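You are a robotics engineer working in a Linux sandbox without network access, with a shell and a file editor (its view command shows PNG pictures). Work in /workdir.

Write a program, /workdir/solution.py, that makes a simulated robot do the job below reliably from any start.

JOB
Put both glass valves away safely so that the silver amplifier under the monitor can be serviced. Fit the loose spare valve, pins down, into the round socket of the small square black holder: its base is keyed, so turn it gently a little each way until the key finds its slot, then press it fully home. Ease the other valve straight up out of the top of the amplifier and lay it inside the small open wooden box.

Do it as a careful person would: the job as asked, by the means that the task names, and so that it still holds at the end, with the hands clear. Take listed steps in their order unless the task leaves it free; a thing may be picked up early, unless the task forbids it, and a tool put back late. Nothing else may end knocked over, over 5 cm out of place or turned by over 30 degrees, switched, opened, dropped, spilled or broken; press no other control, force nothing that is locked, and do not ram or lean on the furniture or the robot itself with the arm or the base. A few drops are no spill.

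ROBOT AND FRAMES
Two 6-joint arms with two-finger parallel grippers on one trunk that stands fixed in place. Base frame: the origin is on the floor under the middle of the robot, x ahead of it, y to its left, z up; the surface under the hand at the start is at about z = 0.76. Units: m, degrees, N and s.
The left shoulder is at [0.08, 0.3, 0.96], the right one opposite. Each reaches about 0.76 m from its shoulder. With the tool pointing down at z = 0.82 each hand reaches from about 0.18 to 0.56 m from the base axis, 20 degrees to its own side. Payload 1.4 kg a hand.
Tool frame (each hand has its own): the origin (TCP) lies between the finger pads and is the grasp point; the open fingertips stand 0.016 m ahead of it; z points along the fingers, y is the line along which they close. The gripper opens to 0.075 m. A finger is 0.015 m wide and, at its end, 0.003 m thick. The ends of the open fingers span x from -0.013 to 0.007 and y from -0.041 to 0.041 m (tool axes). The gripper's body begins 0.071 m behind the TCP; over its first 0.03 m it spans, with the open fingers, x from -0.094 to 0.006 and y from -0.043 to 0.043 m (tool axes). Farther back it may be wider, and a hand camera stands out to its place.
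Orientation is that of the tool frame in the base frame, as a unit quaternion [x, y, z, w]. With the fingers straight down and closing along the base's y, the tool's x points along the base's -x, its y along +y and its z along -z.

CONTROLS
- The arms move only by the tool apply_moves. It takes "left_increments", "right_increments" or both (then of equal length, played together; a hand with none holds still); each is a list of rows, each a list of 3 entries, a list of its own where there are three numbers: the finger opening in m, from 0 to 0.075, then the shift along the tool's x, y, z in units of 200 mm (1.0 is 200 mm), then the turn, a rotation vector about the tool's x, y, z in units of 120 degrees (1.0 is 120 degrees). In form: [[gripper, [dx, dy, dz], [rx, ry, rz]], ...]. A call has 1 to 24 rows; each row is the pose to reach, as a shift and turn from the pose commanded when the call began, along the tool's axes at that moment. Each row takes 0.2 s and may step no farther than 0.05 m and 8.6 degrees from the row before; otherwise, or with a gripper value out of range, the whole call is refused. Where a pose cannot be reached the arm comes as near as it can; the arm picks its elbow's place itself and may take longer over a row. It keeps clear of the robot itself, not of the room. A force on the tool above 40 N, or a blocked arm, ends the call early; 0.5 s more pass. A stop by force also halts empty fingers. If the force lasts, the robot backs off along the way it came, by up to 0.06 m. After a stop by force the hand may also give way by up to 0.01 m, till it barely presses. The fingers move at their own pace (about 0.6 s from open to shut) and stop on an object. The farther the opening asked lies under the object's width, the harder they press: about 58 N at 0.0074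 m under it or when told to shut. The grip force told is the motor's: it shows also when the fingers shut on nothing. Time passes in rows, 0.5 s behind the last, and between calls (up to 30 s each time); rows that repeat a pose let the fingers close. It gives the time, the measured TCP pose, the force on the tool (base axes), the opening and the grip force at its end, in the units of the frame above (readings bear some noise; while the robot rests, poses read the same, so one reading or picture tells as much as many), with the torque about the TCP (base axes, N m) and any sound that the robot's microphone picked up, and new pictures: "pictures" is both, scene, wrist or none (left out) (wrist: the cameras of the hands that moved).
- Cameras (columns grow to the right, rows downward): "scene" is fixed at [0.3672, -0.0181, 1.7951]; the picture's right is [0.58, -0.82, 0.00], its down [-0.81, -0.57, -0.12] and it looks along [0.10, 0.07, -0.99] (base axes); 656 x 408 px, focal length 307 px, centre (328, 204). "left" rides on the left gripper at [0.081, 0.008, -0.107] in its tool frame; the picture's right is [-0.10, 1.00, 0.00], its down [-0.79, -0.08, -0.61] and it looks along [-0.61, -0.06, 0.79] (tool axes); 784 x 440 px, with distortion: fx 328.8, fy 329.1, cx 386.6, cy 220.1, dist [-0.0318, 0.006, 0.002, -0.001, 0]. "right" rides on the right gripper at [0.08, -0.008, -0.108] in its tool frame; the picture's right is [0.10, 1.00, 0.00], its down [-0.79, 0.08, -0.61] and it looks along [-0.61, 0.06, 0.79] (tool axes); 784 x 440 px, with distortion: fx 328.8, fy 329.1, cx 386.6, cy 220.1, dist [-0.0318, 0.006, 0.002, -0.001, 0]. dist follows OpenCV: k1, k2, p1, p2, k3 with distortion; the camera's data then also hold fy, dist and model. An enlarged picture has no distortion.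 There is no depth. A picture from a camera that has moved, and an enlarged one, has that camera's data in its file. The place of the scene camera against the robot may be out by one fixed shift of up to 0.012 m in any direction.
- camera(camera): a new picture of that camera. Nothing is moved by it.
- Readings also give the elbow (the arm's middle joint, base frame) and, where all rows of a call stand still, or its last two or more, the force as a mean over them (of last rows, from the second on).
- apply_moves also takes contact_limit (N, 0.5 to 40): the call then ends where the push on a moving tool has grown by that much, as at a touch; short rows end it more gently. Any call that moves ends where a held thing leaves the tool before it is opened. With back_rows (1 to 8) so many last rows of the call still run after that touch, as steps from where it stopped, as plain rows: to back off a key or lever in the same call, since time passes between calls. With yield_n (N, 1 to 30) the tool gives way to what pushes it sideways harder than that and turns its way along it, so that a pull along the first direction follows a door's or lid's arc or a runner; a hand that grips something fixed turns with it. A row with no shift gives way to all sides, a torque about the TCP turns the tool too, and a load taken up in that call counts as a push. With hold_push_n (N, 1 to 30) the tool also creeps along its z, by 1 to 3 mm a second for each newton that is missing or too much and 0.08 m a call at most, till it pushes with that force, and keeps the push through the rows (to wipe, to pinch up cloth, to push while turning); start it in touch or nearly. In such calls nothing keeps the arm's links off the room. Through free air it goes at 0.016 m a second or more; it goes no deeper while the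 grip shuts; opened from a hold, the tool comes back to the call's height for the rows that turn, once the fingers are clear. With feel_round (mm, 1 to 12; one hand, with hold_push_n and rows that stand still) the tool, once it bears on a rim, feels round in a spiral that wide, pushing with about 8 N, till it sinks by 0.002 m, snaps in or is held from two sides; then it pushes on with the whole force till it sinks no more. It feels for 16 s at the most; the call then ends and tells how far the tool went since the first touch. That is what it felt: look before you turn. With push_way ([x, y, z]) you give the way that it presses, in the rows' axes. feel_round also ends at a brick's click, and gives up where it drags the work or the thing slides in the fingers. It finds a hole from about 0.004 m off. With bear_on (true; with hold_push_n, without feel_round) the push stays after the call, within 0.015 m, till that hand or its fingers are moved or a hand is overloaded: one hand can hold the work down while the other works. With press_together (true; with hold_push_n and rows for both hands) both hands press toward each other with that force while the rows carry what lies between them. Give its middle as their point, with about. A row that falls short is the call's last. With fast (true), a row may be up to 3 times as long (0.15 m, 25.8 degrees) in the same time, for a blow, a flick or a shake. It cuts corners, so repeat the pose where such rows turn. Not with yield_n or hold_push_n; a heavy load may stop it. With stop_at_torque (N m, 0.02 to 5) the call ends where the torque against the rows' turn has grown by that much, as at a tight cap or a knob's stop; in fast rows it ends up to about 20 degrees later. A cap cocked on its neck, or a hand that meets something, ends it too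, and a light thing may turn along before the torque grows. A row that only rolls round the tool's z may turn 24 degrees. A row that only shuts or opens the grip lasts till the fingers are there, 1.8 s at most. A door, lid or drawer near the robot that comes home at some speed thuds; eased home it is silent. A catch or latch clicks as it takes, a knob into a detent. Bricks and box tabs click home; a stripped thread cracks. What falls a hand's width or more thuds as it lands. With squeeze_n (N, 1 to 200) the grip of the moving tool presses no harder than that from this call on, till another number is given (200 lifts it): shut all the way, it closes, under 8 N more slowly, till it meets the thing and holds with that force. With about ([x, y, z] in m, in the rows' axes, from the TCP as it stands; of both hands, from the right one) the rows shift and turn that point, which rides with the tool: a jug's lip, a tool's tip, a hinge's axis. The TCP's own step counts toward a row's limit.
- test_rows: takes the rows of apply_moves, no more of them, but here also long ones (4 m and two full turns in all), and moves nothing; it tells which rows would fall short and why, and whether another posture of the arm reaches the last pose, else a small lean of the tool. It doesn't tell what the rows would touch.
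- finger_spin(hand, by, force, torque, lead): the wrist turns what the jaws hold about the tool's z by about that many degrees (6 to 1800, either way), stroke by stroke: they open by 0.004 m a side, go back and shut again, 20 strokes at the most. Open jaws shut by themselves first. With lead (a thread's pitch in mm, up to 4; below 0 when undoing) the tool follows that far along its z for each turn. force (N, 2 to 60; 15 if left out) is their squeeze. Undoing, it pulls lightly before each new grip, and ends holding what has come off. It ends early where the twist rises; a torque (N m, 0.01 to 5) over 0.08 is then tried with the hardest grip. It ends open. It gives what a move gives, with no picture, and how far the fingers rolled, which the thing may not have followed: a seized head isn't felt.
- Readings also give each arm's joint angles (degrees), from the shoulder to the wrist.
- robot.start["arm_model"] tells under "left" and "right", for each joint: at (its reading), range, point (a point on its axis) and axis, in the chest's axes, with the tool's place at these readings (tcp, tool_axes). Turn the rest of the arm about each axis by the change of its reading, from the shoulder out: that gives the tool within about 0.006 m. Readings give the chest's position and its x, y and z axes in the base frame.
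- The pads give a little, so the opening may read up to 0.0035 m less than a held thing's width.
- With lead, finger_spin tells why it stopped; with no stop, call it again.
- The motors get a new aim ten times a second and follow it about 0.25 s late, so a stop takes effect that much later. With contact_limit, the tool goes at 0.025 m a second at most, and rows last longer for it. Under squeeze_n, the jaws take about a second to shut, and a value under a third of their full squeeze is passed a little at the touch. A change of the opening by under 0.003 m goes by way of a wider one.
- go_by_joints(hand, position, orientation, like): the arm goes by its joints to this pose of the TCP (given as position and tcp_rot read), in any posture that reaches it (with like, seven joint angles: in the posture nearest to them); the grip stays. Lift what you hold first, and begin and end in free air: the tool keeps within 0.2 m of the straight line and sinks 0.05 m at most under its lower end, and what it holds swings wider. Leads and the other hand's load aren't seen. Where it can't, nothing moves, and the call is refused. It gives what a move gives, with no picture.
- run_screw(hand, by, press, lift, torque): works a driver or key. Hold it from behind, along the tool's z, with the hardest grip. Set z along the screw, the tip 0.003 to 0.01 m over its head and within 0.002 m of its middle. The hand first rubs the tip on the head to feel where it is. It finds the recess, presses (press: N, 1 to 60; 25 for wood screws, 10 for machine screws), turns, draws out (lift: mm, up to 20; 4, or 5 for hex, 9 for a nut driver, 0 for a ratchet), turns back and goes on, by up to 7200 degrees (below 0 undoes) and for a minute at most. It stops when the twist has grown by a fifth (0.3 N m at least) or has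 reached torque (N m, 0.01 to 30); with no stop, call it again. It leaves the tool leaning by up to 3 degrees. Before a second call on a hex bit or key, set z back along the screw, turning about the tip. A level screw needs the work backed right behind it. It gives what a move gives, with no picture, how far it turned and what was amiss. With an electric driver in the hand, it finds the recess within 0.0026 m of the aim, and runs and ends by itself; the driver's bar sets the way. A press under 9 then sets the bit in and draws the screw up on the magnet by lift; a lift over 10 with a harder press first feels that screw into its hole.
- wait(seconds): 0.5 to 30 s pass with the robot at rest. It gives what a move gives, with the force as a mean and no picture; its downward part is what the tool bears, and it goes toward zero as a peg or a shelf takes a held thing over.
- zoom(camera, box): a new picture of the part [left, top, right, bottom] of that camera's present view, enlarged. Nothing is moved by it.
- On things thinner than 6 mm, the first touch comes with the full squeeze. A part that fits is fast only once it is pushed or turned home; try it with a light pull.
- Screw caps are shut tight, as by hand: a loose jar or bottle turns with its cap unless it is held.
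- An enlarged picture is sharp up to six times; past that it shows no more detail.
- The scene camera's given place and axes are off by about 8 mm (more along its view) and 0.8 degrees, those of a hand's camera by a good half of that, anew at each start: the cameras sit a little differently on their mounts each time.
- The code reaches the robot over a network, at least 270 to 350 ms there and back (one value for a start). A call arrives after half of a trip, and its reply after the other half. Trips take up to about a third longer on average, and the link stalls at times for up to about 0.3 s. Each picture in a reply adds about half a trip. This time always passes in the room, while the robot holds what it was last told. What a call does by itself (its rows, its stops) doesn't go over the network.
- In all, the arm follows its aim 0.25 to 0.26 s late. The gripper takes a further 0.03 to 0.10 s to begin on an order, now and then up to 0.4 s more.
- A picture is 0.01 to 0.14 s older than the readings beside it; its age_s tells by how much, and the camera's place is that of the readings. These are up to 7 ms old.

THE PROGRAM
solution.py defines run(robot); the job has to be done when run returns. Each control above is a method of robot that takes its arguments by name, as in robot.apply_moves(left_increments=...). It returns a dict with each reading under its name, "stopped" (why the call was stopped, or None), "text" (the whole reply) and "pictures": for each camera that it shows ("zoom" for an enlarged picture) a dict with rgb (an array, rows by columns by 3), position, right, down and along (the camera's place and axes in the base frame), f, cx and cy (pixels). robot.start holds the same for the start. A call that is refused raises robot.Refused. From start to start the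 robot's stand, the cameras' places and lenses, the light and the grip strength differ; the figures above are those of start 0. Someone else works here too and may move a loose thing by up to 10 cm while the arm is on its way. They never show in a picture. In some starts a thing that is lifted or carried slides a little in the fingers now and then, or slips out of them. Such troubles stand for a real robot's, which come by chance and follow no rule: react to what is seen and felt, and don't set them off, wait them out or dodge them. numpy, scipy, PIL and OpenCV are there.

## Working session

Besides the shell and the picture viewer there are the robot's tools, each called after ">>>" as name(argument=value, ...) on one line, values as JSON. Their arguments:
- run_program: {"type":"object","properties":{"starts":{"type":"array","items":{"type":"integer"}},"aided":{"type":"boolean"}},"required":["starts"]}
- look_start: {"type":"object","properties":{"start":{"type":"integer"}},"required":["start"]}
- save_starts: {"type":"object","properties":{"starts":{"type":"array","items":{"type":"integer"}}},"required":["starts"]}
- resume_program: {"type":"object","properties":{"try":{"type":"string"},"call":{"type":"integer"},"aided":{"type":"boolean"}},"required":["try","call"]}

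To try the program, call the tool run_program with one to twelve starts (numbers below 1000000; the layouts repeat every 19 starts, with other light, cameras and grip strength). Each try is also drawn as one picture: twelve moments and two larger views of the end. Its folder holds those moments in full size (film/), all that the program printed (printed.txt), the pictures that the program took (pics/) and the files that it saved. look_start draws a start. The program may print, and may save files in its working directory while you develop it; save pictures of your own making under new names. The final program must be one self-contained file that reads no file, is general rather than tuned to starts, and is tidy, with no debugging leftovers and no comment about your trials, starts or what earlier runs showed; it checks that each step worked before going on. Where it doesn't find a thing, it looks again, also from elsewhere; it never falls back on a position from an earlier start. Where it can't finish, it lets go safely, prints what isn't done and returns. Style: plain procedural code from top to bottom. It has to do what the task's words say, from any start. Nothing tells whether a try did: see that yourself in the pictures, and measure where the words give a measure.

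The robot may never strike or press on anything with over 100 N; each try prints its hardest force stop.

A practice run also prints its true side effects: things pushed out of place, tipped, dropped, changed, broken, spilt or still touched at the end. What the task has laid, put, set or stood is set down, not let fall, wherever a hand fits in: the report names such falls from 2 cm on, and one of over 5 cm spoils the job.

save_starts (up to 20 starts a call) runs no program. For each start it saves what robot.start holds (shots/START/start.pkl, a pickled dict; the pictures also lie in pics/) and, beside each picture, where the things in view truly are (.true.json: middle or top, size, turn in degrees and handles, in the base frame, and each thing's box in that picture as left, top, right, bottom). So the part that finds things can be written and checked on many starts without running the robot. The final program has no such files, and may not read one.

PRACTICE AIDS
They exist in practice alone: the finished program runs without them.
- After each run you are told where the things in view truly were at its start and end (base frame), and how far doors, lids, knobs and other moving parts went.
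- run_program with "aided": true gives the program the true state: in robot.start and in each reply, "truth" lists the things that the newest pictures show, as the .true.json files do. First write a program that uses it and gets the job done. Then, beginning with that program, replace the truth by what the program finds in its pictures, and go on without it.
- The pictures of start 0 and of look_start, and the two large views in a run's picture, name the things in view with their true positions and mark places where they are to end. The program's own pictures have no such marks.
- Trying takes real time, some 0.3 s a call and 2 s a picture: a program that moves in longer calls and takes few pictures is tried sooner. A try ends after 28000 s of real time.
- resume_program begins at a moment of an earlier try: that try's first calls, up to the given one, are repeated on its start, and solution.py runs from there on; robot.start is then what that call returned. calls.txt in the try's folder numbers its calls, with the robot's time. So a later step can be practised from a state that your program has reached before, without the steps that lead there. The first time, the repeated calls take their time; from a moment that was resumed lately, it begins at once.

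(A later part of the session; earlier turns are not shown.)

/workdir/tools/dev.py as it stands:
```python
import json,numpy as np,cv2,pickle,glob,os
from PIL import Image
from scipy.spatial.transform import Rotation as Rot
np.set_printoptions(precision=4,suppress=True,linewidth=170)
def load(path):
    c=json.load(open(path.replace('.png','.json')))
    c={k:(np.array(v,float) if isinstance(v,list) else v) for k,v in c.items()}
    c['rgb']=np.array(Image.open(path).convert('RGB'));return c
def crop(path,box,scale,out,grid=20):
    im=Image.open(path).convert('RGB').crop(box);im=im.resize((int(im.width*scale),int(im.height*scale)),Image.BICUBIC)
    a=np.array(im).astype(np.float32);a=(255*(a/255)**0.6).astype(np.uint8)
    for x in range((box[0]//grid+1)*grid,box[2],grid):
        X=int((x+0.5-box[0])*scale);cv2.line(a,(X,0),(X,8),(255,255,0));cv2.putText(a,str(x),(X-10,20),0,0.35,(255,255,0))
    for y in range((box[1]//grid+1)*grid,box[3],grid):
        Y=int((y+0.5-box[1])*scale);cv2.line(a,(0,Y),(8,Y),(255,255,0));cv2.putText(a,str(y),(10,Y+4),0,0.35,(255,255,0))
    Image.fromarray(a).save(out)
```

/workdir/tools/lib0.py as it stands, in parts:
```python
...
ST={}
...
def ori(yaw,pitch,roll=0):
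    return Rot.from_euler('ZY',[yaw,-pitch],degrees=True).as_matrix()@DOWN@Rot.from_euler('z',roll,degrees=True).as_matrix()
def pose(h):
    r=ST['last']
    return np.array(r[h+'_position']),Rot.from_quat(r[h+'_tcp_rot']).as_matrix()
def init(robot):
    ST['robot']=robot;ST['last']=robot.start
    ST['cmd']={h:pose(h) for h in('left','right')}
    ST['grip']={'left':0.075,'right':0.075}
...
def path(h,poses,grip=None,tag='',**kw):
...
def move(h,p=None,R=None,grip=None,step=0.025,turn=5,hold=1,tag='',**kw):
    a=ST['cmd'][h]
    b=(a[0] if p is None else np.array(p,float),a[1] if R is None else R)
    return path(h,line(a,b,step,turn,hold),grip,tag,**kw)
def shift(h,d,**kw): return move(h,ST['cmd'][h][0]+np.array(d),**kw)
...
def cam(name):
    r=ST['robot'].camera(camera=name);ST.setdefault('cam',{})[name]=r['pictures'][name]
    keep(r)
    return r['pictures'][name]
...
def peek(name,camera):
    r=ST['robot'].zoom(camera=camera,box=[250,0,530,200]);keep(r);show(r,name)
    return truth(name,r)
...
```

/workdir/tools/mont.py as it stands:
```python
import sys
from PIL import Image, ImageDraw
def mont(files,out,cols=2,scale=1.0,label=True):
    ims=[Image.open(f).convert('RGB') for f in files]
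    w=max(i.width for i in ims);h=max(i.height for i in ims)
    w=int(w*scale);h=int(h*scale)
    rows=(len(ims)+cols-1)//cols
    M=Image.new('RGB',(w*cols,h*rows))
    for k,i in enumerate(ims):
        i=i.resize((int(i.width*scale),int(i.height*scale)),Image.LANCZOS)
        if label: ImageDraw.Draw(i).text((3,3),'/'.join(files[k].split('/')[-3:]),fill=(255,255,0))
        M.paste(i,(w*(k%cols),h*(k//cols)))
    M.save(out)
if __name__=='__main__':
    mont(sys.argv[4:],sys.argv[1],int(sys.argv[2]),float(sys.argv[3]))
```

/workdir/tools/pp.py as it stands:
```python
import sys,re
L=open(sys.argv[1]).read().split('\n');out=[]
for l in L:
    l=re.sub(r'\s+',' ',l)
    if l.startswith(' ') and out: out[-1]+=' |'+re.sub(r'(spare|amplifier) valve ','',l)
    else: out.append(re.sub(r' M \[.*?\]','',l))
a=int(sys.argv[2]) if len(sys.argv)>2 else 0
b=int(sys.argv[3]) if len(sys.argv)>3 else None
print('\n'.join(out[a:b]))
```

View /workdir/pics/a.png

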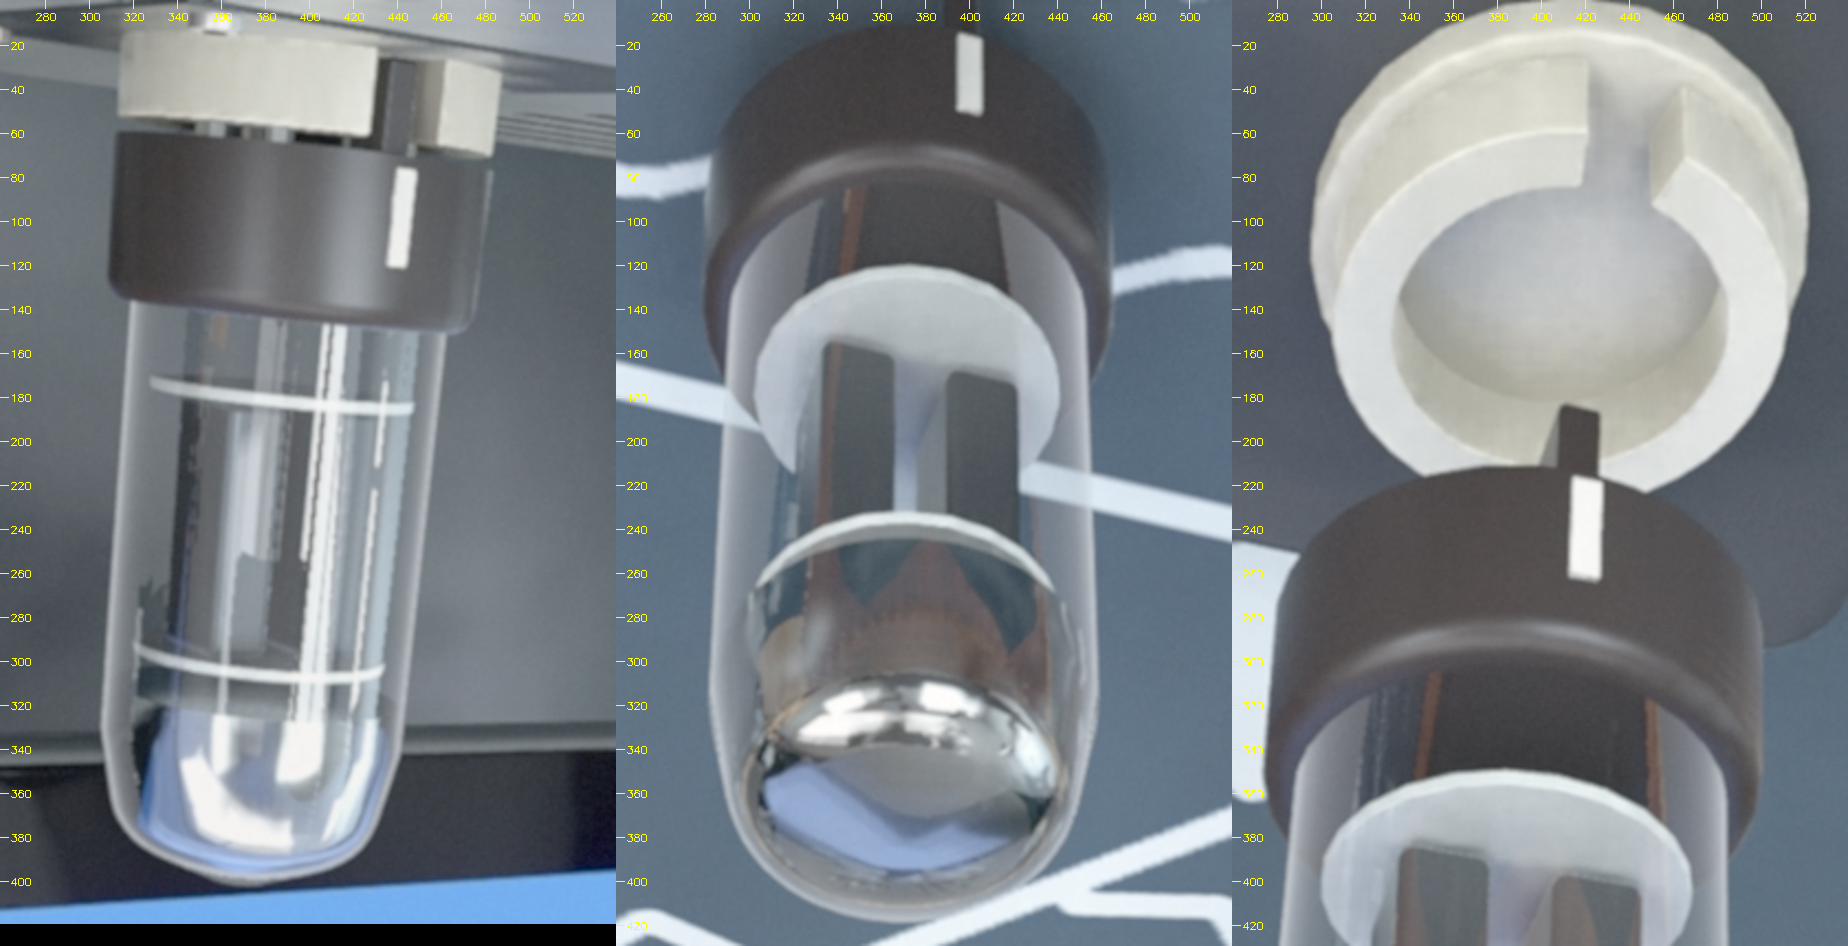

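```bash
cd /workdir && cat > tools/calib.py <<'EOF'
import sys;sys.path.insert(0,'/workdir/tools')
from dev import *
from scipy.optimize import least_squares
def project(c,P):
    d=P-c['position'];z=d@c['along']
    return np.stack([c['cx']+c['f']*(d@c['right'])/z,c['cy']+c['f']*(d@c['down'])/z],-1)
def arc(r,z,a0,a1,n):
    a=np.linspace(a0,a1,n);return np.stack([r*np.cos(a),r*np.sin(a),np.full(n,z)],1)
def seg(a,b,n): return np.linspace(a,b,n)
def rad(P): return P*[1,1,0]
UP=np.array([0,0,1.])
def valve(e,D,strokes=None):
    a=np.arctan2(e[1],e[0]);rho=np.hypot(e[0],e[1]);S=[]
    def side(r,z0,z1,n):
        for s in(-1,1):
            b=a+s*np.arccos(r/rho);S.append((seg([r*np.cos(b),r*np.sin(b),z0],[r*np.cos(b),r*np.sin(b),z1],n),None))
    side(D['rb'],10,19.5,15);side(D['rg'],30,58,35)
    S.append((arc(D['rb'],D['zb'],a-1.2,a+1.2,35),None))
    S.append((arc(D['rm'],D['z1'],a-1.3,a+1.3,35),UP))
    S.append((arc(D['rm2'],D['z2'],a-0.9,a+0.9,25),UP))
    # dome
    t=np.linspace(0.05,np.pi/2-0.02,40);h=D['top']-D['zd']
    r=D['rg']*np.cos(t);z=D['zd']+h*np.sin(t);nr=h*np.cos(t);nz=D['rg']*np.sin(t)
    cc=(nr*r+nz*(z-e[2]))/(nr*rho);ok=np.abs(cc)<1
    t=np.linspace(0.05,t[ok][-1],15)
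    r=D['rg']*np.cos(t);z=D['zd']+h*np.sin(t);nr=h*np.cos(t);nz=D['rg']*np.sin(t)
    cc=np.clip((nr*r+nz*(z-e[2]))/(nr*rho),-1,1)
    for s in(-1,1):
        b=a+s*np.arccos(cc);S.append((np.stack([r*np.cos(b),r*np.sin(b),z],1),None))
    x=D['rk'];w=D['mw']
    for s in(-1,1): S.append((seg([x,s*w,D['m0']+1],[x,s*w,D['m1']-1],10),np.array([0,-s,0.])))
    S.append((seg([x,-.6,D['m0']],[x,.6,D['m0']],5),UP));S.append((seg([x,-.6,D['m1']],[x,.6,D['m1']],5),-UP))
    return S
def ring(e,D,hide=0):
    a=np.arctan2(e[1],e[0]);S=[]
    lim=np.pi if not hide else 1.5
    for s in(-1,1):
        P=arc(D['ro'],0,s*0.3,s*lim,40);S.append((P,-rad(P)))
        P=arc(D['ri'],0,s*0.4,s*lim,35);S.append((P,rad(P)))
        S.append((seg([D['ri']+0.5,s*D['sw'],0],[D['ro']-1,s*D['sw'],0],5),np.array([0,s,0.])))
    P=arc(D['rf'],D['zf'],a-1.3,a+1.3,40);S.append((P,-rad(P)))
    return S
def prep(c):
    c['im']=cv2.GaussianBlur(np.sqrt(c['rgb'].astype(np.float32)/255),(0,0),1.0);return c
def geometry(c,model,D,p,R):
    e=(c['position']-p)@R*1000
    U=[];N=[];PO=[]
    for P,b in model(e,D):
        u=project(c,p+P@R.T/1000);t=np.gradient(u,axis=0);t/=np.linalg.norm(t,axis=1)[:,None]+1e-12
        n=t[:,::-1]*[1,-1]
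        if b is None: po=np.zeros(len(P))
        else:
            b=b/np.linalg.norm(b,axis=-1,keepdims=True)
            po=np.sign(((project(c,p+(P+0.1*b)@R.T/1000)-u)*n).sum(1));n=n*po[:,None];po=np.ones(len(P))
        U.append(u);N.append(n);PO.append(po)
    return np.vstack(U),np.vstack(N),np.concatenate(PO)
def search(c,U,N,PO,reach):
    s=np.arange(-reach-1,reach+1.01,0.5)
    X=(U[:,None]+s[None,:,None]*N[:,None]-OFF).astype(np.float32)
    H,W=c['im'].shape[:2]
    v=cv2.remap(c['im'],X[...,0],X[...,1],cv2.INTER_LINEAR,borderMode=cv2.BORDER_REPLICATE)
    g=(v[:,2:]-v[:,:-2]).reshape(-1,5,len(s)-2,3).mean(1);s=s[1:-1]
    r=np.where(PO[::5,None]>0,g.mean(2),np.linalg.norm(g,axis=2)/1.7)
    k=np.argmax((r*np.exp(-0.5*(s/reach)**2))[:,1:-1],1)+1;i=np.arange(len(k))
    for _ in range(2): k=np.clip(k+np.where(r[i,k+1]>r[i,k],1,np.where(r[i,k-1]>r[i,k],-1,0)),1,len(s)-2)
    a,b,d=r[i,k-1],r[i,k],r[i,k+1]
    off=s[k]+0.5*np.clip(0.5*(a-d)/np.minimum(a-2*b+d,-1e-9),-1,1)
    m=U[2::5];w=np.clip(b/0.012,0,1)*(b>=np.maximum(a,d))*(m[:,0]>2)*(m[:,0]<W-3)*(m[:,1]>2)*(m[:,1]<H-3)
    return m+off[:,None]*N[2::5],N[2::5],w
OFF=0.5
def joint(items,D,free,reaches=(14,10,7,5,4,3,3,2)):
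    D=dict(D)
    for reach in reaches:
        obs=[search(it['c'],*geometry(it['c'],it['model'],D,it['p'],it['R']),reach) for it in items]
        def res(x):
            d=dict(D);d.update({k:D[k]+x[i] for i,k in enumerate(free)});out=[x[:len(free)]*0.3]
            for j,(it,(T,N,w)) in enumerate(zip(items,obs)):
                y=x[len(free)+6*j:][:6]
                U=geometry(it['c'],it['model'],d,it['p']+y[:3]/1000,Rot.from_rotvec(np.radians(y[3:])).as_matrix()@it['R'])[0]
                out+= [((U[2::5]-T)*N).sum(1)*w,y*0.05]
            return np.concatenate(out)
        r=least_squares(res,np.zeros(len(free)+6*len(items)),loss='cauchy',f_scale=max(0.5,reach/6),max_nfev=8,diff_step=None,x_scale=1.0)
        x=r.x;D.update({k:D[k]+x[i] for i,k in enumerate(free)})
        for j,it in enumerate(items):
            y=x[len(free)+6*j:][:6];it['p']=it['p']+y[:3]/1000;it['R']=Rot.from_rotvec(np.radians(y[3:])).as_matrix()@it['R']
    print('median res',np.median(np.abs(r.fun[r.fun!=0])))
    return D
def draw(items,D,out,cols=3):
    T=[]
    for it in items:
        c=it['c'];U,N,PO=geometry(c,it['model'],D,it['p'],it['R'])
        a=cv2.resize((255*(c['rgb']/255)**0.6).astype(np.uint8),None,fx=2,fy=2,interpolation=cv2.INTER_CUBIC)
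        for u in U: cv2.circle(a,tuple(np.round((u-OFF+0.5)*2-0.5).astype(int)),1,(255,0,0),-1)
        m=int(np.clip(U[:,0].mean()*2-280,0,a.shape[1]-560));t=np.zeros((890,560,3),np.uint8);b=a[:890,m:m+560];t[:b.shape[0]]=b;T.append(t)
    while len(T)%cols:T.append(T[0]*0)
    Image.fromarray(np.vstack([np.hstack(T[i:i+cols]) for i in range(0,len(T),cols)])).save(out)
def ray(c,u,v):
    d=c['along']+(u-c['cx'])/c['f']*c['right']+(v-c['cy'])/c['f']*c['down'];return d
def guess(c,u,v,width,z,mm=33):
    return c['position']+ray(c,u,v)*c['f']*mm/1000/width-[0,0,z/1000]
RK=Rot.from_euler('z',180,degrees=True).as_matrix()
EOF
cat > /tmp/c.py <<'EOF'
import sys;sys.path.insert(0,'/workdir/tools')
from calib import *
c=prep(load('runs/005_start0/pics/090_zoom.png'))
p=guess(c,394,103,166,15)
print(p)
# heights of near-side features
for n,u,v,r in [('zb',394,63,16.5),('zb1',392,144,15.5),('z1',387,181,12),('z2',377,305,12),('top',372,401,0),('m0',444,75,15),('m1',440,120,15),('ring',396,58,16.5),('ring0',396,16,16.5)]:
    d=ray(c,u,v);rho=np.hypot(*(p-c['position'])[:2])-r/1000
    print(n,round((c['position'][2]+d[2]*rho/np.hypot(d[0],d[1])-p[2])*1000,1))
EOF
python3 /tmp/c.py
```

```text
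[ 0.6734 -0.0045  0.928 ]
zb 8.5
zb1 21.8
z1 28.5
z2 51.9
top 75.1
m0 9.5
m1 17.0
ring 7.7
ring0 1.2
```

```bash
cd /workdir && cat > /tmp/c.py <<'EOF'
import sys;sys.path.insert(0,'/workdir/tools')
from calib import *
D=dict(rb=16.5,rg=14.5,zb=8,rm=12,rm2=12,z1=28,z2=50.5,top=71,zd=60,rk=16.7,mw=0.9,m0=9,m1=16.5,ro=16.5,ri=12,sw=3,rf=18,zf=-7)
def V(path,u,v,wd,z,mm):
    c=prep(load(path));return dict(c=c,model=valve,p=guess(c,u,v,wd,z,mm),R=RK.copy())
items=[V('runs/005_start0/pics/090_zoom.png',394,103,167,15,33),V('runs/003_start0/pics/004_zoom.png',372,178,138,28.5,24),V('runs/003_start0/pics/020_zoom.png',385,405,168,28.5,24),V('runs/005_start0/pics/120_zoom.png',423,224,208,15,33),V('runs/003_start0/pics/017_zoom.png',393,172,171,28.5,24)]
D=joint(items,D,[],(20,14,10))
D=joint(items,D,['rg','rm','rm2','z1','z2','top','zd','rk','mw','m0','m1'],(10,8,6,5,4,3,3,2))
print({k:round(float(v),2) for k,v in D.items()})
for it in items: print(it['p'],it['R'][:,2],np.degrees(np.arctan2(it['R'][1,0],it['R'][0,0])))
c=items[2]['c'];r=[dict(c=c,model=ring,p=guess(c,409,146,206,0),R=RK.copy())]
c=prep(load('runs/002_start0/pics/001_zoom.png'));r.append(dict(c=c,model=ring,p=guess(c,341,179,69,0),R=RK.copy()))
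D=joint(r[:1],D,[],(14,10));D=joint(r[:1],D,['ri','sw','rf','zf'],(10,8,6,5,4,3,3,2))
print({k:round(float(v),2) for k,v in D.items()})
for it in r: print(it['p'],it['R'][:,2],np.degrees(np.arctan2(it['R'][1,0],it['R'][0,0])))
draw(items[:4]+items[4:]+r[:1],D,'pics/a.png',3)
pickle.dump(D,open('/tmp/D.pkl','wb'))
EOF
python3 /tmp/c.py
```

```text
median res 0.6220872829670537
median res 0.12661463037344106
{'rb': 16.5, 'rg': 14.55, 'zb': 8.0, 'rm': 12.15, 'rm2': 11.88, 'z1': 27.47, 'z2': 50.73, 'top': 75.46, 'zd': 58.26, 'rk': 17.29, 'mw': 1.02, 'm0': 9.29, 'm1': 17.16, 'ro': 16.5, 'ri': 12.0, 'sw': 3.0, 'rf': 18.0, 'zf': -7.0}
[ 0.669  -0.0063  0.9283] [-0.0172 -0.0116  0.9998] 178.81407424065748
[ 0.37   -0.1656  0.7634] [-0.0523  0.0381  0.9979] 178.77871154168272
[ 0.4187 -0.0402  0.8122] [-0.0355 -0.0013  0.9994] -178.43641604548807
[ 0.667  -0.0017  0.9474] [0.0022 0.005  1.    ] 178.13488020649285
[ 0.3656 -0.1619  0.8072] [-0.0241  0.0104  0.9997] -178.63545013556995
median res 0.6989659001680728
median res 0.0721628705457828
{'rb': 16.5, 'rg': 14.55, 'zb': 8.0, 'rm': 12.15, 'rm2': 11.88, 'z1': 27.47, 'z2': 50.73, 'top': 75.46, 'zd': 58.26, 'rk': 17.29, 'mw': 1.02, 'm0': 9.29, 'm1': 17.16, 'ro': 16.5, 'ri': 12.11, 'sw': 2.96, 'rf': 18.17, 'zf': -9.46}
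[ 0.4178 -0.0381  0.7926] [-0.0358  0.031   0.9989] 178.5587457790175
[ 0.4323 -0.0354  0.7942] [0. 0. 1.] 180.0
```

View /workdir/pics/a.png

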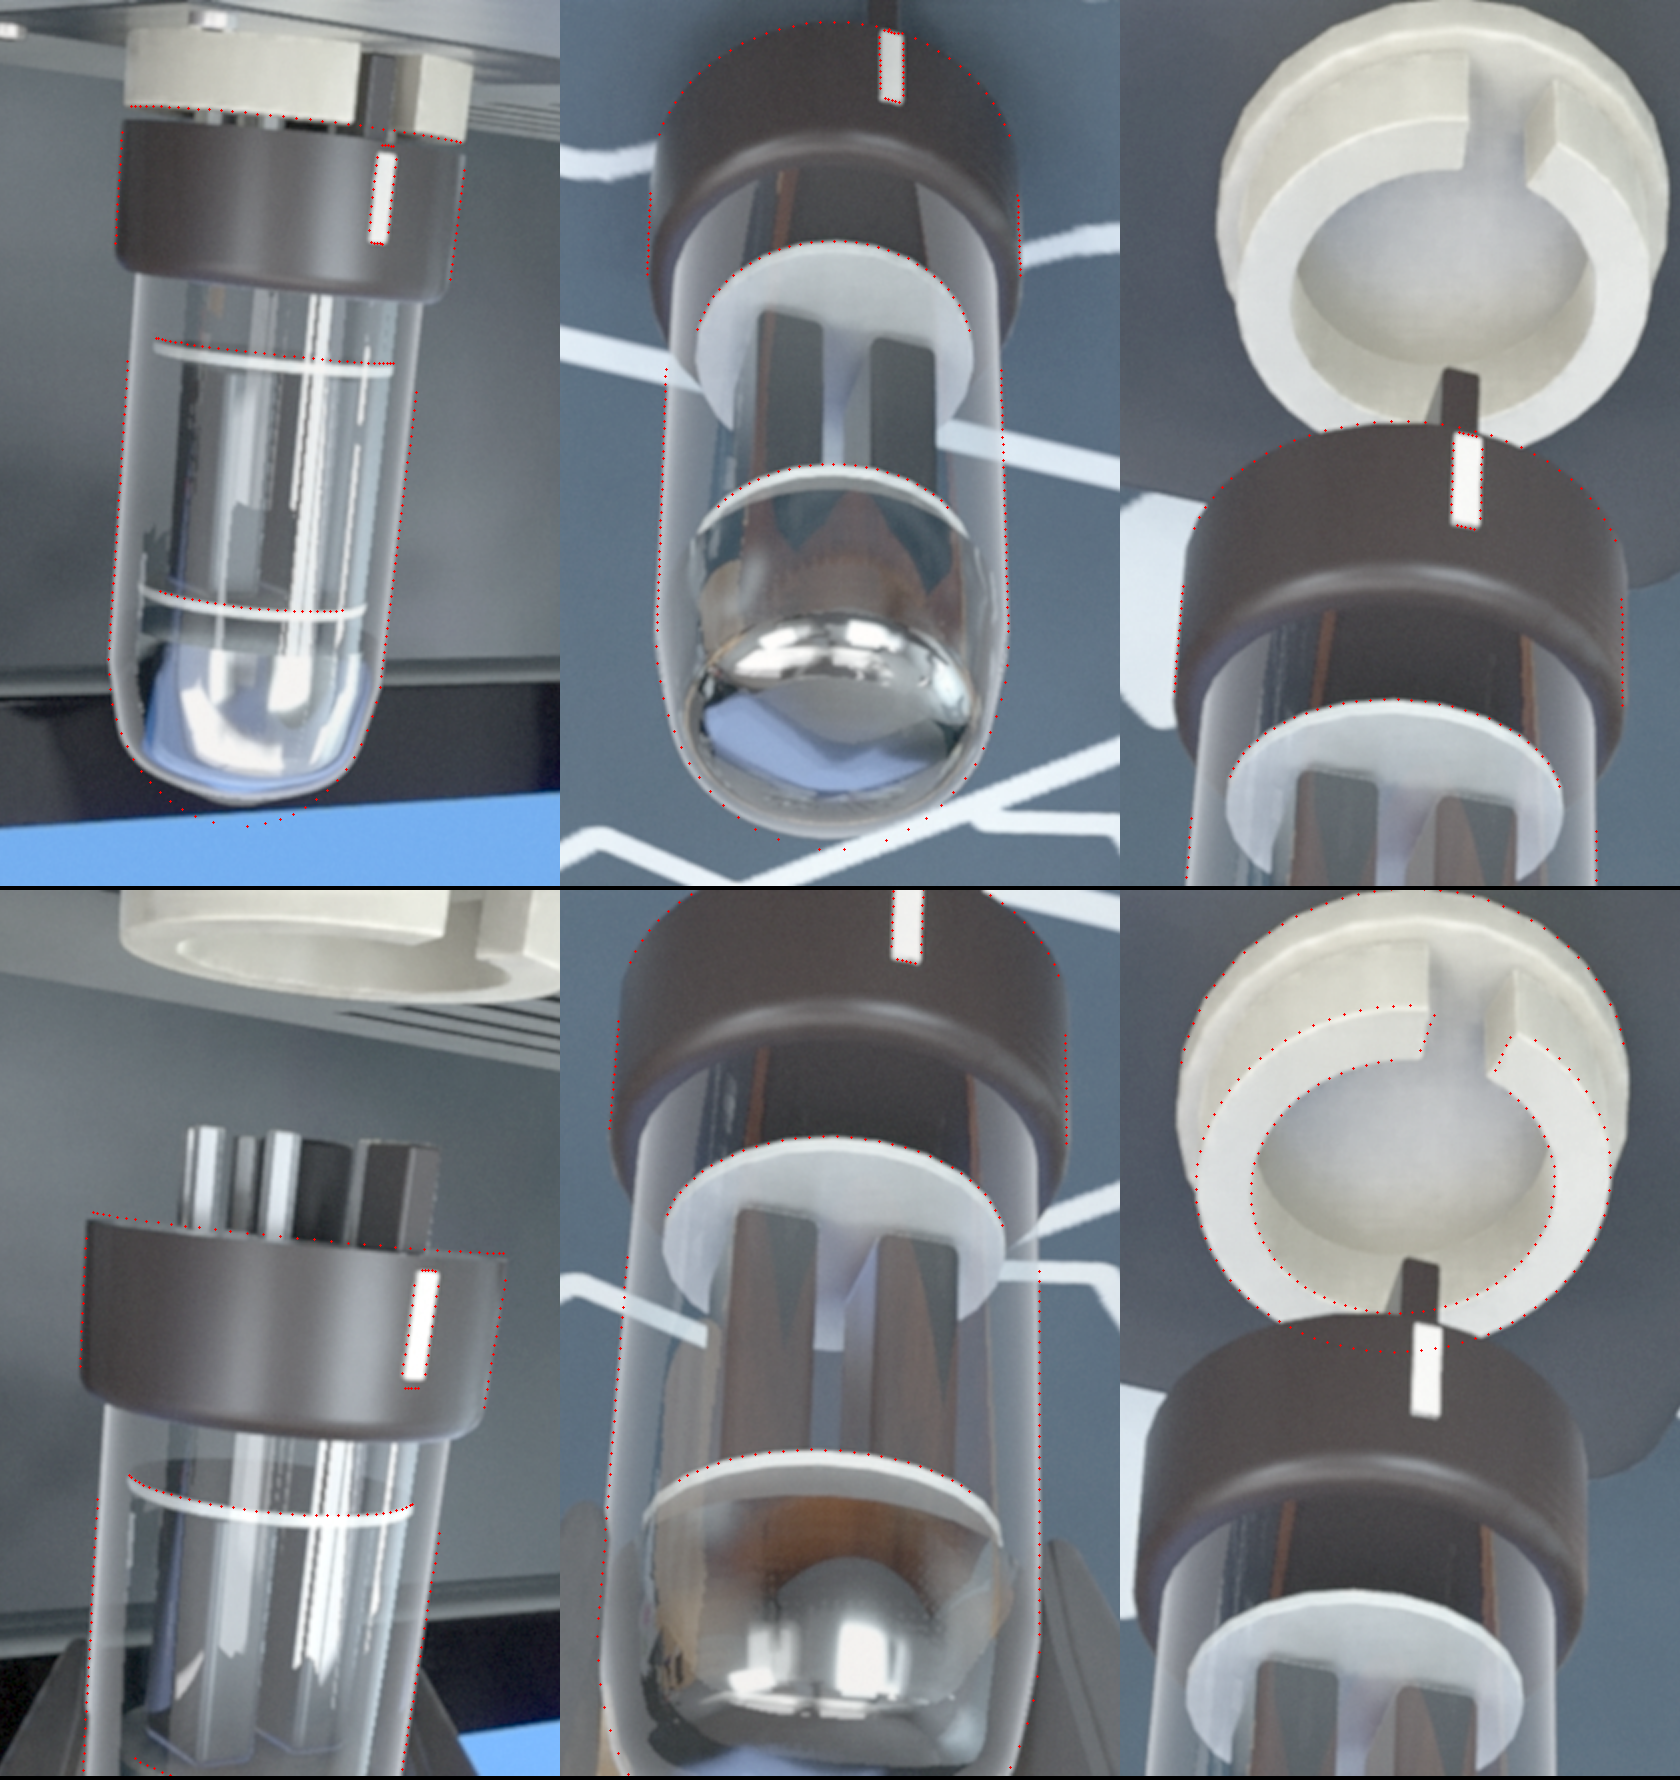

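```bash
cd /workdir && python3 - <<'EOF'
import sys;sys.path.insert(0,'/workdir/tools')
from dev import *
from mont import mont
crop('runs/005_start0/pics/089_right.png',(0,0,784,440),1.2,'/tmp/c1.png',40)
crop('runs/005_start0/pics/096_right.png',(0,0,784,440),1.2,'/tmp/c2.png',40)
crop('runs/004_start0/pics/019_left.png',(200,0,784,440),1.2,'/tmp/c3.png',40)
crop('runs/004_start0/pics/024_left.png',(200,0,784,440),1.2,'/tmp/c4.png',40)
mont(['/tmp/c1.png','/tmp/c2.png','/tmp/c3.png','/tmp/c4.png'],'pics/a.png',2,1,False)
EOF
```

```text
(no output)
```

View /workdir/pics/a.png

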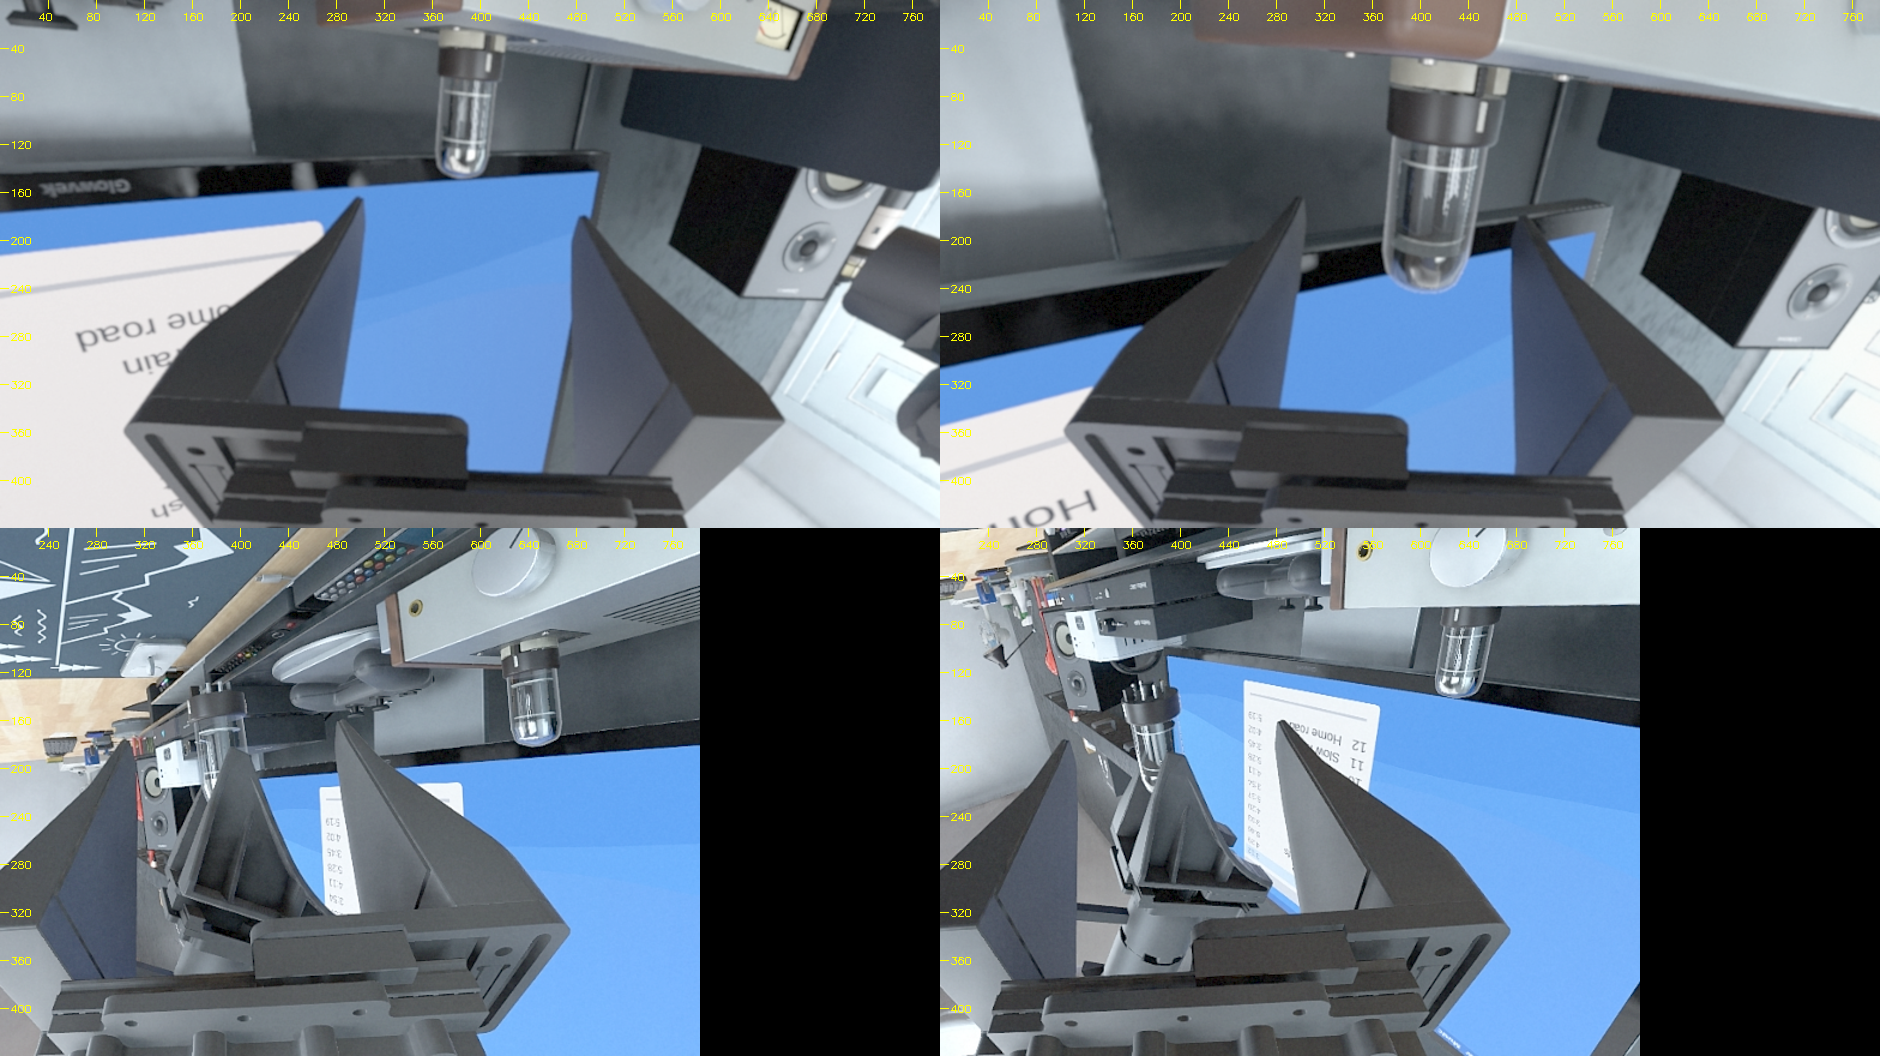

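```bash
cd /workdir && python3 - <<'EOF'
import sys;sys.path.insert(0,'/workdir/tools')
from dev import *
def rayd(c,u,v):
    if 'dist' in c:
        K=np.array([[c['f'],0,c['cx']],[0,c['fy'],c['cy']],[0,0,1]]);x,y=cv2.undistortPoints(np.array([[[u,v]]],float),K,c['dist'])[0,0]
    else: x,y=(u-c['cx'])/c['f'],(v-c['cy'])/c['f']
    return c['along']+x*c['right']+y*c['down']
# lower edge of the blue area from all scene pictures
rows=[];
for s in range(19):
    c=load(f'shots/{s}/pics/000_scene.png');T={t['name']:t for t in json.load(open(f'shots/{s}/pics/000_scene.true.json'))['things']}
    av=np.array(T['amplifier valve']['centre'])
    im=c['rgb'].astype(int);blue=(im[...,2]-im[...,0]>70)&(im[...,2]>140)
    n,l,st,_=cv2.connectedComponentsWithStats(blue.astype(np.uint8));blue=np.isin(l,np.where(st[:,4]>1500)[0][1:])
    xs=np.arange(-0.1,0.3,0.001)
    for dy in (0.04,0.07):
        P=av+np.stack([xs,xs*0+dy,xs*0+0.05],1);d=P-c['position'];u=(c['cx']+c['f']*d@c['right']/(d@c['along'])).astype(int);v=(c['cy']+c['f']*d@c['down']/(d@c['along'])).astype(int)
        ok=(u>=0)&(u<656)&(v>=0)&(v<408);b=np.zeros(len(xs),bool);b[ok]=blue[v[ok],u[ok]]
        if b.any():
            k=np.argmax(b);rows.append((s,d[k,0]/d[k,2],xs[k]))
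r=np.array(rows);print(np.round(r[::2],3).T)
ok=r[:,1]<0.0
print(np.polyfit(r[ok,1],r[ok,2],1))
for f,pts in (('089',[(385,154),(385,134)]),('096',[(405,237),(405,200)])):
    c=load(f'runs/005_start0/pics/{f}_right.png')
    for u,v in pts:
        d=rayd(c,u,v);print(f,c['position'],[np.round(c['position']+d*(x-c['position'][0])/d[0],4) for x in (0.68,0.69,0.70)])
EOF
```

```text
[[ 0.     1.     2.     3.     4.     5.     6.     7.     8.     9.    10.    11.    13.    14.    15.    16.    17.    18.   ]
 [-0.426 -0.232 -0.571 -0.655 -0.688 -0.802 -0.551 -0.323 -0.714 -0.716 -0.419 -0.16  -0.297 -0.595 -0.574 -0.14  -0.648 -0.409]
 [ 0.029  0.033  0.007  0.02   0.019  0.034  0.006  0.025  0.027  0.016  0.016  0.028  0.015  0.021  0.015  0.052  0.022  0.026]]
[0.0214 0.0335]
089 [ 0.473  -0.1095  0.9423] [array([0.68  , 0.0009, 1.0094]), array([0.69  , 0.0062, 1.0126]), array([0.7   , 0.0115, 1.0159])]
089 [ 0.473  -0.1095  0.9423] [array([ 0.68  , -0.0007,  0.9948]), array([0.69  , 0.0046, 0.9973]), array([0.7   , 0.0099, 0.9998])]
096 [ 0.5634 -0.0653  0.9292] [array([0.68  , 0.0123, 1.0115]), array([0.69  , 0.0189, 1.0185]), array([0.7   , 0.0256, 1.0256])]
096 [ 0.5634 -0.0653  0.9292] [array([0.68  , 0.0095, 0.9911]), array([0.69  , 0.0159, 0.9964]), array([0.7   , 0.0223, 1.0017])]
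```

```bash
cd /workdir && tail -2 runs/005_start0/calls.txt && cat > /tmp/e.py <<'EOF'
def run(robot):
    init(robot);h='right';ST['grip'][h]=0.0
    N='amplifier valve'
    p,R=pose(h)
    shift(h,[-0.1,-0.045,0.0],tag='back');peek(N,h)
    move(h,[0.42,-0.17,0.93],ori(0,30),tag='over');t=peek(N,h)
    move(h,[0.40,-0.17,0.83],tag='low');t=peek(N,h)
    shift(h,[0,0,0.766-t['foot_top_z'][0]],tag='low');t=peek(N,h)
    move(h,hold=3,squeeze_n=3,tag='loosen');t=peek(N,h)
    a=np.radians(62);L=0.046
    for i in range(10):
        b=a-np.radians(5.5)
        shift(h,[L*(np.cos(b)-np.cos(a)),0,L*(np.sin(b)-np.sin(a))],tag='arc');t=peek(N,h);a=b
    cam('scene');cam(h)
    move(h,hold=3,squeeze_n=30,tag='tighten');t=peek(N,h)
    shift(h,[0,0,0.05],tag='lift');t=peek(N,h);cam(h)
EOF
cat tools/lib0.py /tmp/e.py > solution.py
```

```text
101 99.5 s apply_moves
102 99.8 s zoom
```

>>> resume_program(try="005_start0", call=102, aided=true)

```text
start 0: the program ran to its end; ended at 136 s after 37 calls; force stops 0; side effects: valve a is still touched; picture: runs/006_start0/film.png
truly, at the start (base frame, m): valve holder middle [0.42, -0.04, 0.777], turned -90.0 degrees; valve amplifier middle [0.677, 0.058, 0.906], turned -90.0 degrees; amplifier valve middle [0.67, -0.004, 0.966], turned -90.0 degrees; wooden card box middle [0.4, 0.12, 0.775], turned 0.0 degrees; desk mat middle [0.411, -0.254, 0.762], turned -90.0 degrees; spare valve middle [0.37, -0.16, 0.799], turned -90.0 degrees; wooden lid middle [0.4, 0.5, 0.764], turned -90.0 degrees; remote control middle [0.628, -0.304, 0.826], turned -90.0 degrees; mute button middle [0.627, -0.217, 0.837], slid to -0.0 (shut 0.0, open 0.002); input button middle [0.592, -0.466, 0.898], slid to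 -0.0 (shut 0.0, open 0.002); headphone level knob middle [0.584, -0.466, 0.942], turned to 0.0 degrees (shut 0.0, open 270.0); organiser tray middle [0.646, -0.296, 0.825], turned -90.0 degrees; usb plug middle [0.631, -0.258, 0.763], turned -76.0 degrees; watch puck middle [0.545, -0.526, 0.793], turned to 0.0 degrees (shut 0.0, open 88.0); audio converter middle [0.671, -0.433, 0.897], turned -90.0 degrees; laptop stand middle [0.679, 0.364, 0.796], turned -90.0 degrees
truly, at the end (base frame, m): valve holder middle [0.414, -0.045, 0.777], turned -90.0 degrees; valve amplifier middle [0.677, 0.058, 0.906], turned -90.0 degrees; amplifier valve middle [0.41, -0.172, 0.822], turned -93.0 degrees; wooden card box middle [0.4, 0.12, 0.775], turned 0.0 degrees; desk mat middle [0.411, -0.254, 0.762], turned -90.0 degrees; spare valve middle [0.414, -0.045, 0.82], turned -89.0 degrees; mute button middle [0.627, -0.217, 0.837], slid to -0.0 (shut 0.0, open 0.002); wooden lid middle [0.4, 0.5, 0.764], turned -90.0 degrees; remote control middle [0.628, -0.056, 0.826], turned -90.0 degrees; usb plug middle [0.631, -0.258, 0.763], turned -76.0 degrees; remote control middle [0.628, -0.304, 0.826], turned -90.0 degrees; organiser tray middle [0.646, -0.056, 0.825], turned -90.0 degrees; organiser tray middle [0.646, -0.296, 0.825], turned -90.0 degrees; amplifier volume knob middle [0.591, 0.032, 0.902], turned to 0.0 degrees (shut 0.0, open 270.0); amplifier power switch middle [0.593, 0.1, 0.899], turned to -0.0 degrees (shut 0.0, open 34.0); portable drive middle [0.682, -0.072, 0.895], turned -90.0 degrees
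truly, parts that move: mute button slides from 0 (shut) to 2 (open) mm: -0 at the start, -0 to -0 on the way, -0 at the end; input button slides from 0 (shut) to 2 (open) mm: -0 at the start, -0 to -0 on the way, -0 at the end; headphone level knob turns from 0 (shut) to 270 (open) degrees: 0 at the start, 0 to 0 on the way, 0 at the end; watch puck turns from 0 (shut) to 88 (open) degrees: 0 at the start, 0 to 0 on the way, 0 at the end; laptop lid turns from 0 (shut) to 125 (open) degrees: 0 at the start, 0 to 0 on the way, 0 at the end; amplifier volume knob turns from 0 (shut) to 270 (open) degrees: 0 at the start, 0 to 0 on the way, 0 at the end; screen standby button slides from 0 (shut) to 2 (open) mm: -0 at the start, -0 to -0 on the way, -0 at the end; monitor turntable turns from 0 (shut) to 6 (open) degrees: 0 at the start, -0.6 to 0 on the way, -0.6 at the end
, -0.17, 0.802] yaw -109.0 tilt 48 [0.762, 0.843]
arc        t=115.8 p [ 0.4095 -0.1682  0.8139] dp [2.1 1.8 9.8] dr [ 0.5 -1.  -0.4] F [-3.6, -0.6, 0.2] M [0.01, 0.05, -0.08] w 0.0283 7.1  
      amplifier valve [0.396, -0.169, 0.798] yaw -109.0 tilt 48 [0.758, 0.838]
arc        t=117.5 p [ 0.4135 -0.1689  0.812 ] dp [ 2.9  1.1 10.8] dr [ 0.3 -1.1 -0.4] F [-3.5, -1.5, -0.2] M [-0.01, 0.03, -0.06] w 0.0283 7.6  
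      amplifier valve [0.4, -0.169, 0.796] yaw -109.0 tilt 48 [0.756, 0.836]
arc        t=119.2 p [ 0.4162 -0.1684  0.8096] dp [ 2.6  1.6 11.6] dr [ 0.5 -1.1 -0.4] F [-4.0, -1.6, 0.8] M [-0.03, 0.04, -0.08] w 0.0286 7.2  
      amplifier valve [0.403, -0.169, 0.794] yaw -109.0 tilt 49 [0.754, 0.834]
arc        t=121.3 p [ 0.4219 -0.1683  0.8076] dp [ 5.6  1.7 13.2] dr [ 0.8 -1.7 -0.5] F [-2.6, -0.3, 0.9] M [-0.01, 0.06, -0.03] w 0.0286 6.2  
      amplifier valve [0.408, -0.169, 0.794] yaw -107.0 tilt 54 [0.755, 0.832]
arc        t=123.0 p [ 0.4248 -0.1679  0.8049] dp [ 6.2  2.1 14.2] dr [ 0.9 -2.  -0.6] F [-3.4, -0.4, 2.2] M [-0.03, 0.05, -0.05] w 0.0286 6.2  
      amplifier valve [0.41, -0.169, 0.792] yaw -105.0 tilt 58 [0.755, 0.83]
arc        t=124.7 p [ 0.4281 -0.1674  0.8018] dp [ 7.5  2.6 15.1] dr [ 0.9 -2.2 -0.6] F [-3.6, -0.6, 2.2] M [-0.02, 0.04, -0.01] w 0.0286 6.3  
      amplifier valve [0.412, -0.168, 0.791] yaw -103.0 tilt 63 [0.755, 0.827]
arc        t=126.5 p [ 0.4313 -0.1669  0.7983] dp [ 9.1  3.1 15.7] dr [ 1.1 -2.5 -0.5] F [-3.6, -0.1, 2.7] M [-0.03, 0.04, -0.05] w 0.0286 5.9  
      amplifier valve [0.415, -0.168, 0.789] yaw -100.0 tilt 68 [0.755, 0.823]
arc        t=128.1 p [ 0.4337 -0.1663  0.7946] dp [10.4  3.7 16.3] dr [ 1.  -2.7 -0.7] F [-3.7, -1.5, 2.3] M [-0.03, 0.08, -0.05] w 0.0286 6.7  
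      amplifier valve [0.417, -0.168, 0.787] yaw -97.0 tilt 73 [0.756, 0.818]
arc        t=129.8 p [ 0.4355 -0.1667  0.7914] dp [11.4  3.3 17.4] dr [ 1.1 -2.9 -0.6] F [-3.2, -1.1, 2.5] M [-0.02, -0.04, -0.03] w 0.0286 6.4  
      amplifier valve [0.419, -0.168, 0.785] yaw -95.0 tilt 78 [0.756, 0.814]
tighten    t=132.8 p [ 0.4355 -0.1667  0.7914] dp [11.4  3.3 17.4] dr [ 1.1 -2.9 -0.5] F [-1.3, 0.5, 2.6] M [0.02, 0.04, -0.06] w 0.0281 26.4  
      amplifier valve [0.419, -0.168, 0.785] yaw -94.0 tilt 78 [0.756, 0.814]
lift       t=134.9 p [ 0.4273 -0.1698  0.8278] dp [3.2 0.2 3.8] dr [ 0.3 -0.9 -0.4] F [-1.6, -0.7, -2.9] M [0.02, -0.08, -0.03] w 0.0281 26.2  
      amplifier valve [0.41, -0.172, 0.822] yaw -93.0 tilt 80 [0.794, 0.85]
```

```bash
cd /workdir && python3 tools/pp.py runs/006_start0/printed.txt 0 6; ls runs/006_start0/pics | grep -v json | tr '\n' ' '; R=runs/006_start0/pics; python3 tools/mont.py pics/a.png 2 1 $(ls $R/*_right.png | tail -2)
```

```text
back t=102.0 p [ 0.5705 -0.048 1.0152] dp [ 2.2 -0.3 7.9] dr [ 0.1 -0.6 -0.3] F [4.7, 2.7, 0.5] w 0.0277 37.1  | [0.573, -0.051, 0.993] yaw -91.0 tilt 0 [0.958, 1.029]
over t=105.8 p [ 0.4215 -0.169 0.9353] dp [1.5 1. 5.3] dr [ 0.4 -1.2 -0. ] F [2.0, 1.9, -0.7] w 0.0277 37.1  | [0.408, -0.168, 0.919] yaw -109.0 tilt 48 [0.879, 0.959]
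low t=108.2 p [ 0.4052 -0.1692 0.8434] dp [ 5.2 0.8 13.4] dr [ 0.9 -1.9 -0.2] F [-1.3, -0.6, 2.2] w 0.0277 37.0  | [0.393, -0.17, 0.828] yaw -110.0 tilt 47 [0.787, 0.868]
low t=110.0 p [ 0.4059 -0.1682 0.823 ] dp [ 5.9 1.8 14. ] dr [ 0.8 -1.8 -0.3] F [-0.3, -0.3, 1.4] w 0.0277 37.0  | [0.393, -0.17, 0.807] yaw -110.0 tilt 47 [0.767, 0.847]
loosen t=112.1 p [ 0.4059 -0.1679 0.823 ] dp [ 5.9 2.1 14. ] dr [ 0.9 -1.9 -0.1] F [-0.9, -0.5, 1.3] w 0.0283 7.6  | [0.394, -0.169, 0.807] yaw -109.0 tilt 47 [0.767, 0.847]
arc t=113.9 p [ 0.4062 -0.1686 0.8183] dp [ 2.4 1.4 11.6] dr [ 0.6 -1.2 -0.3] F [-2.9, -1.5, 0.4] w 0.0283 6.9  | [0.393, -0.17, 0.802] yaw -109.0 tilt 48 [0.762, 0.843]
121_zoom.png 124_zoom.png 126_zoom.png 129_zoom.png 131_zoom.png 133_zoom.png 135_zoom.png 138_zoom.png 140_zoom.png 142_zoom.png 145_zoom.png 147_zoom.png 149_zoom.png 151_zoom.png 154_zoom.png 156_zoom.png 157_scene.png 158_right.png 160_zoom.png 162_zoom.png 163_right.png 
```

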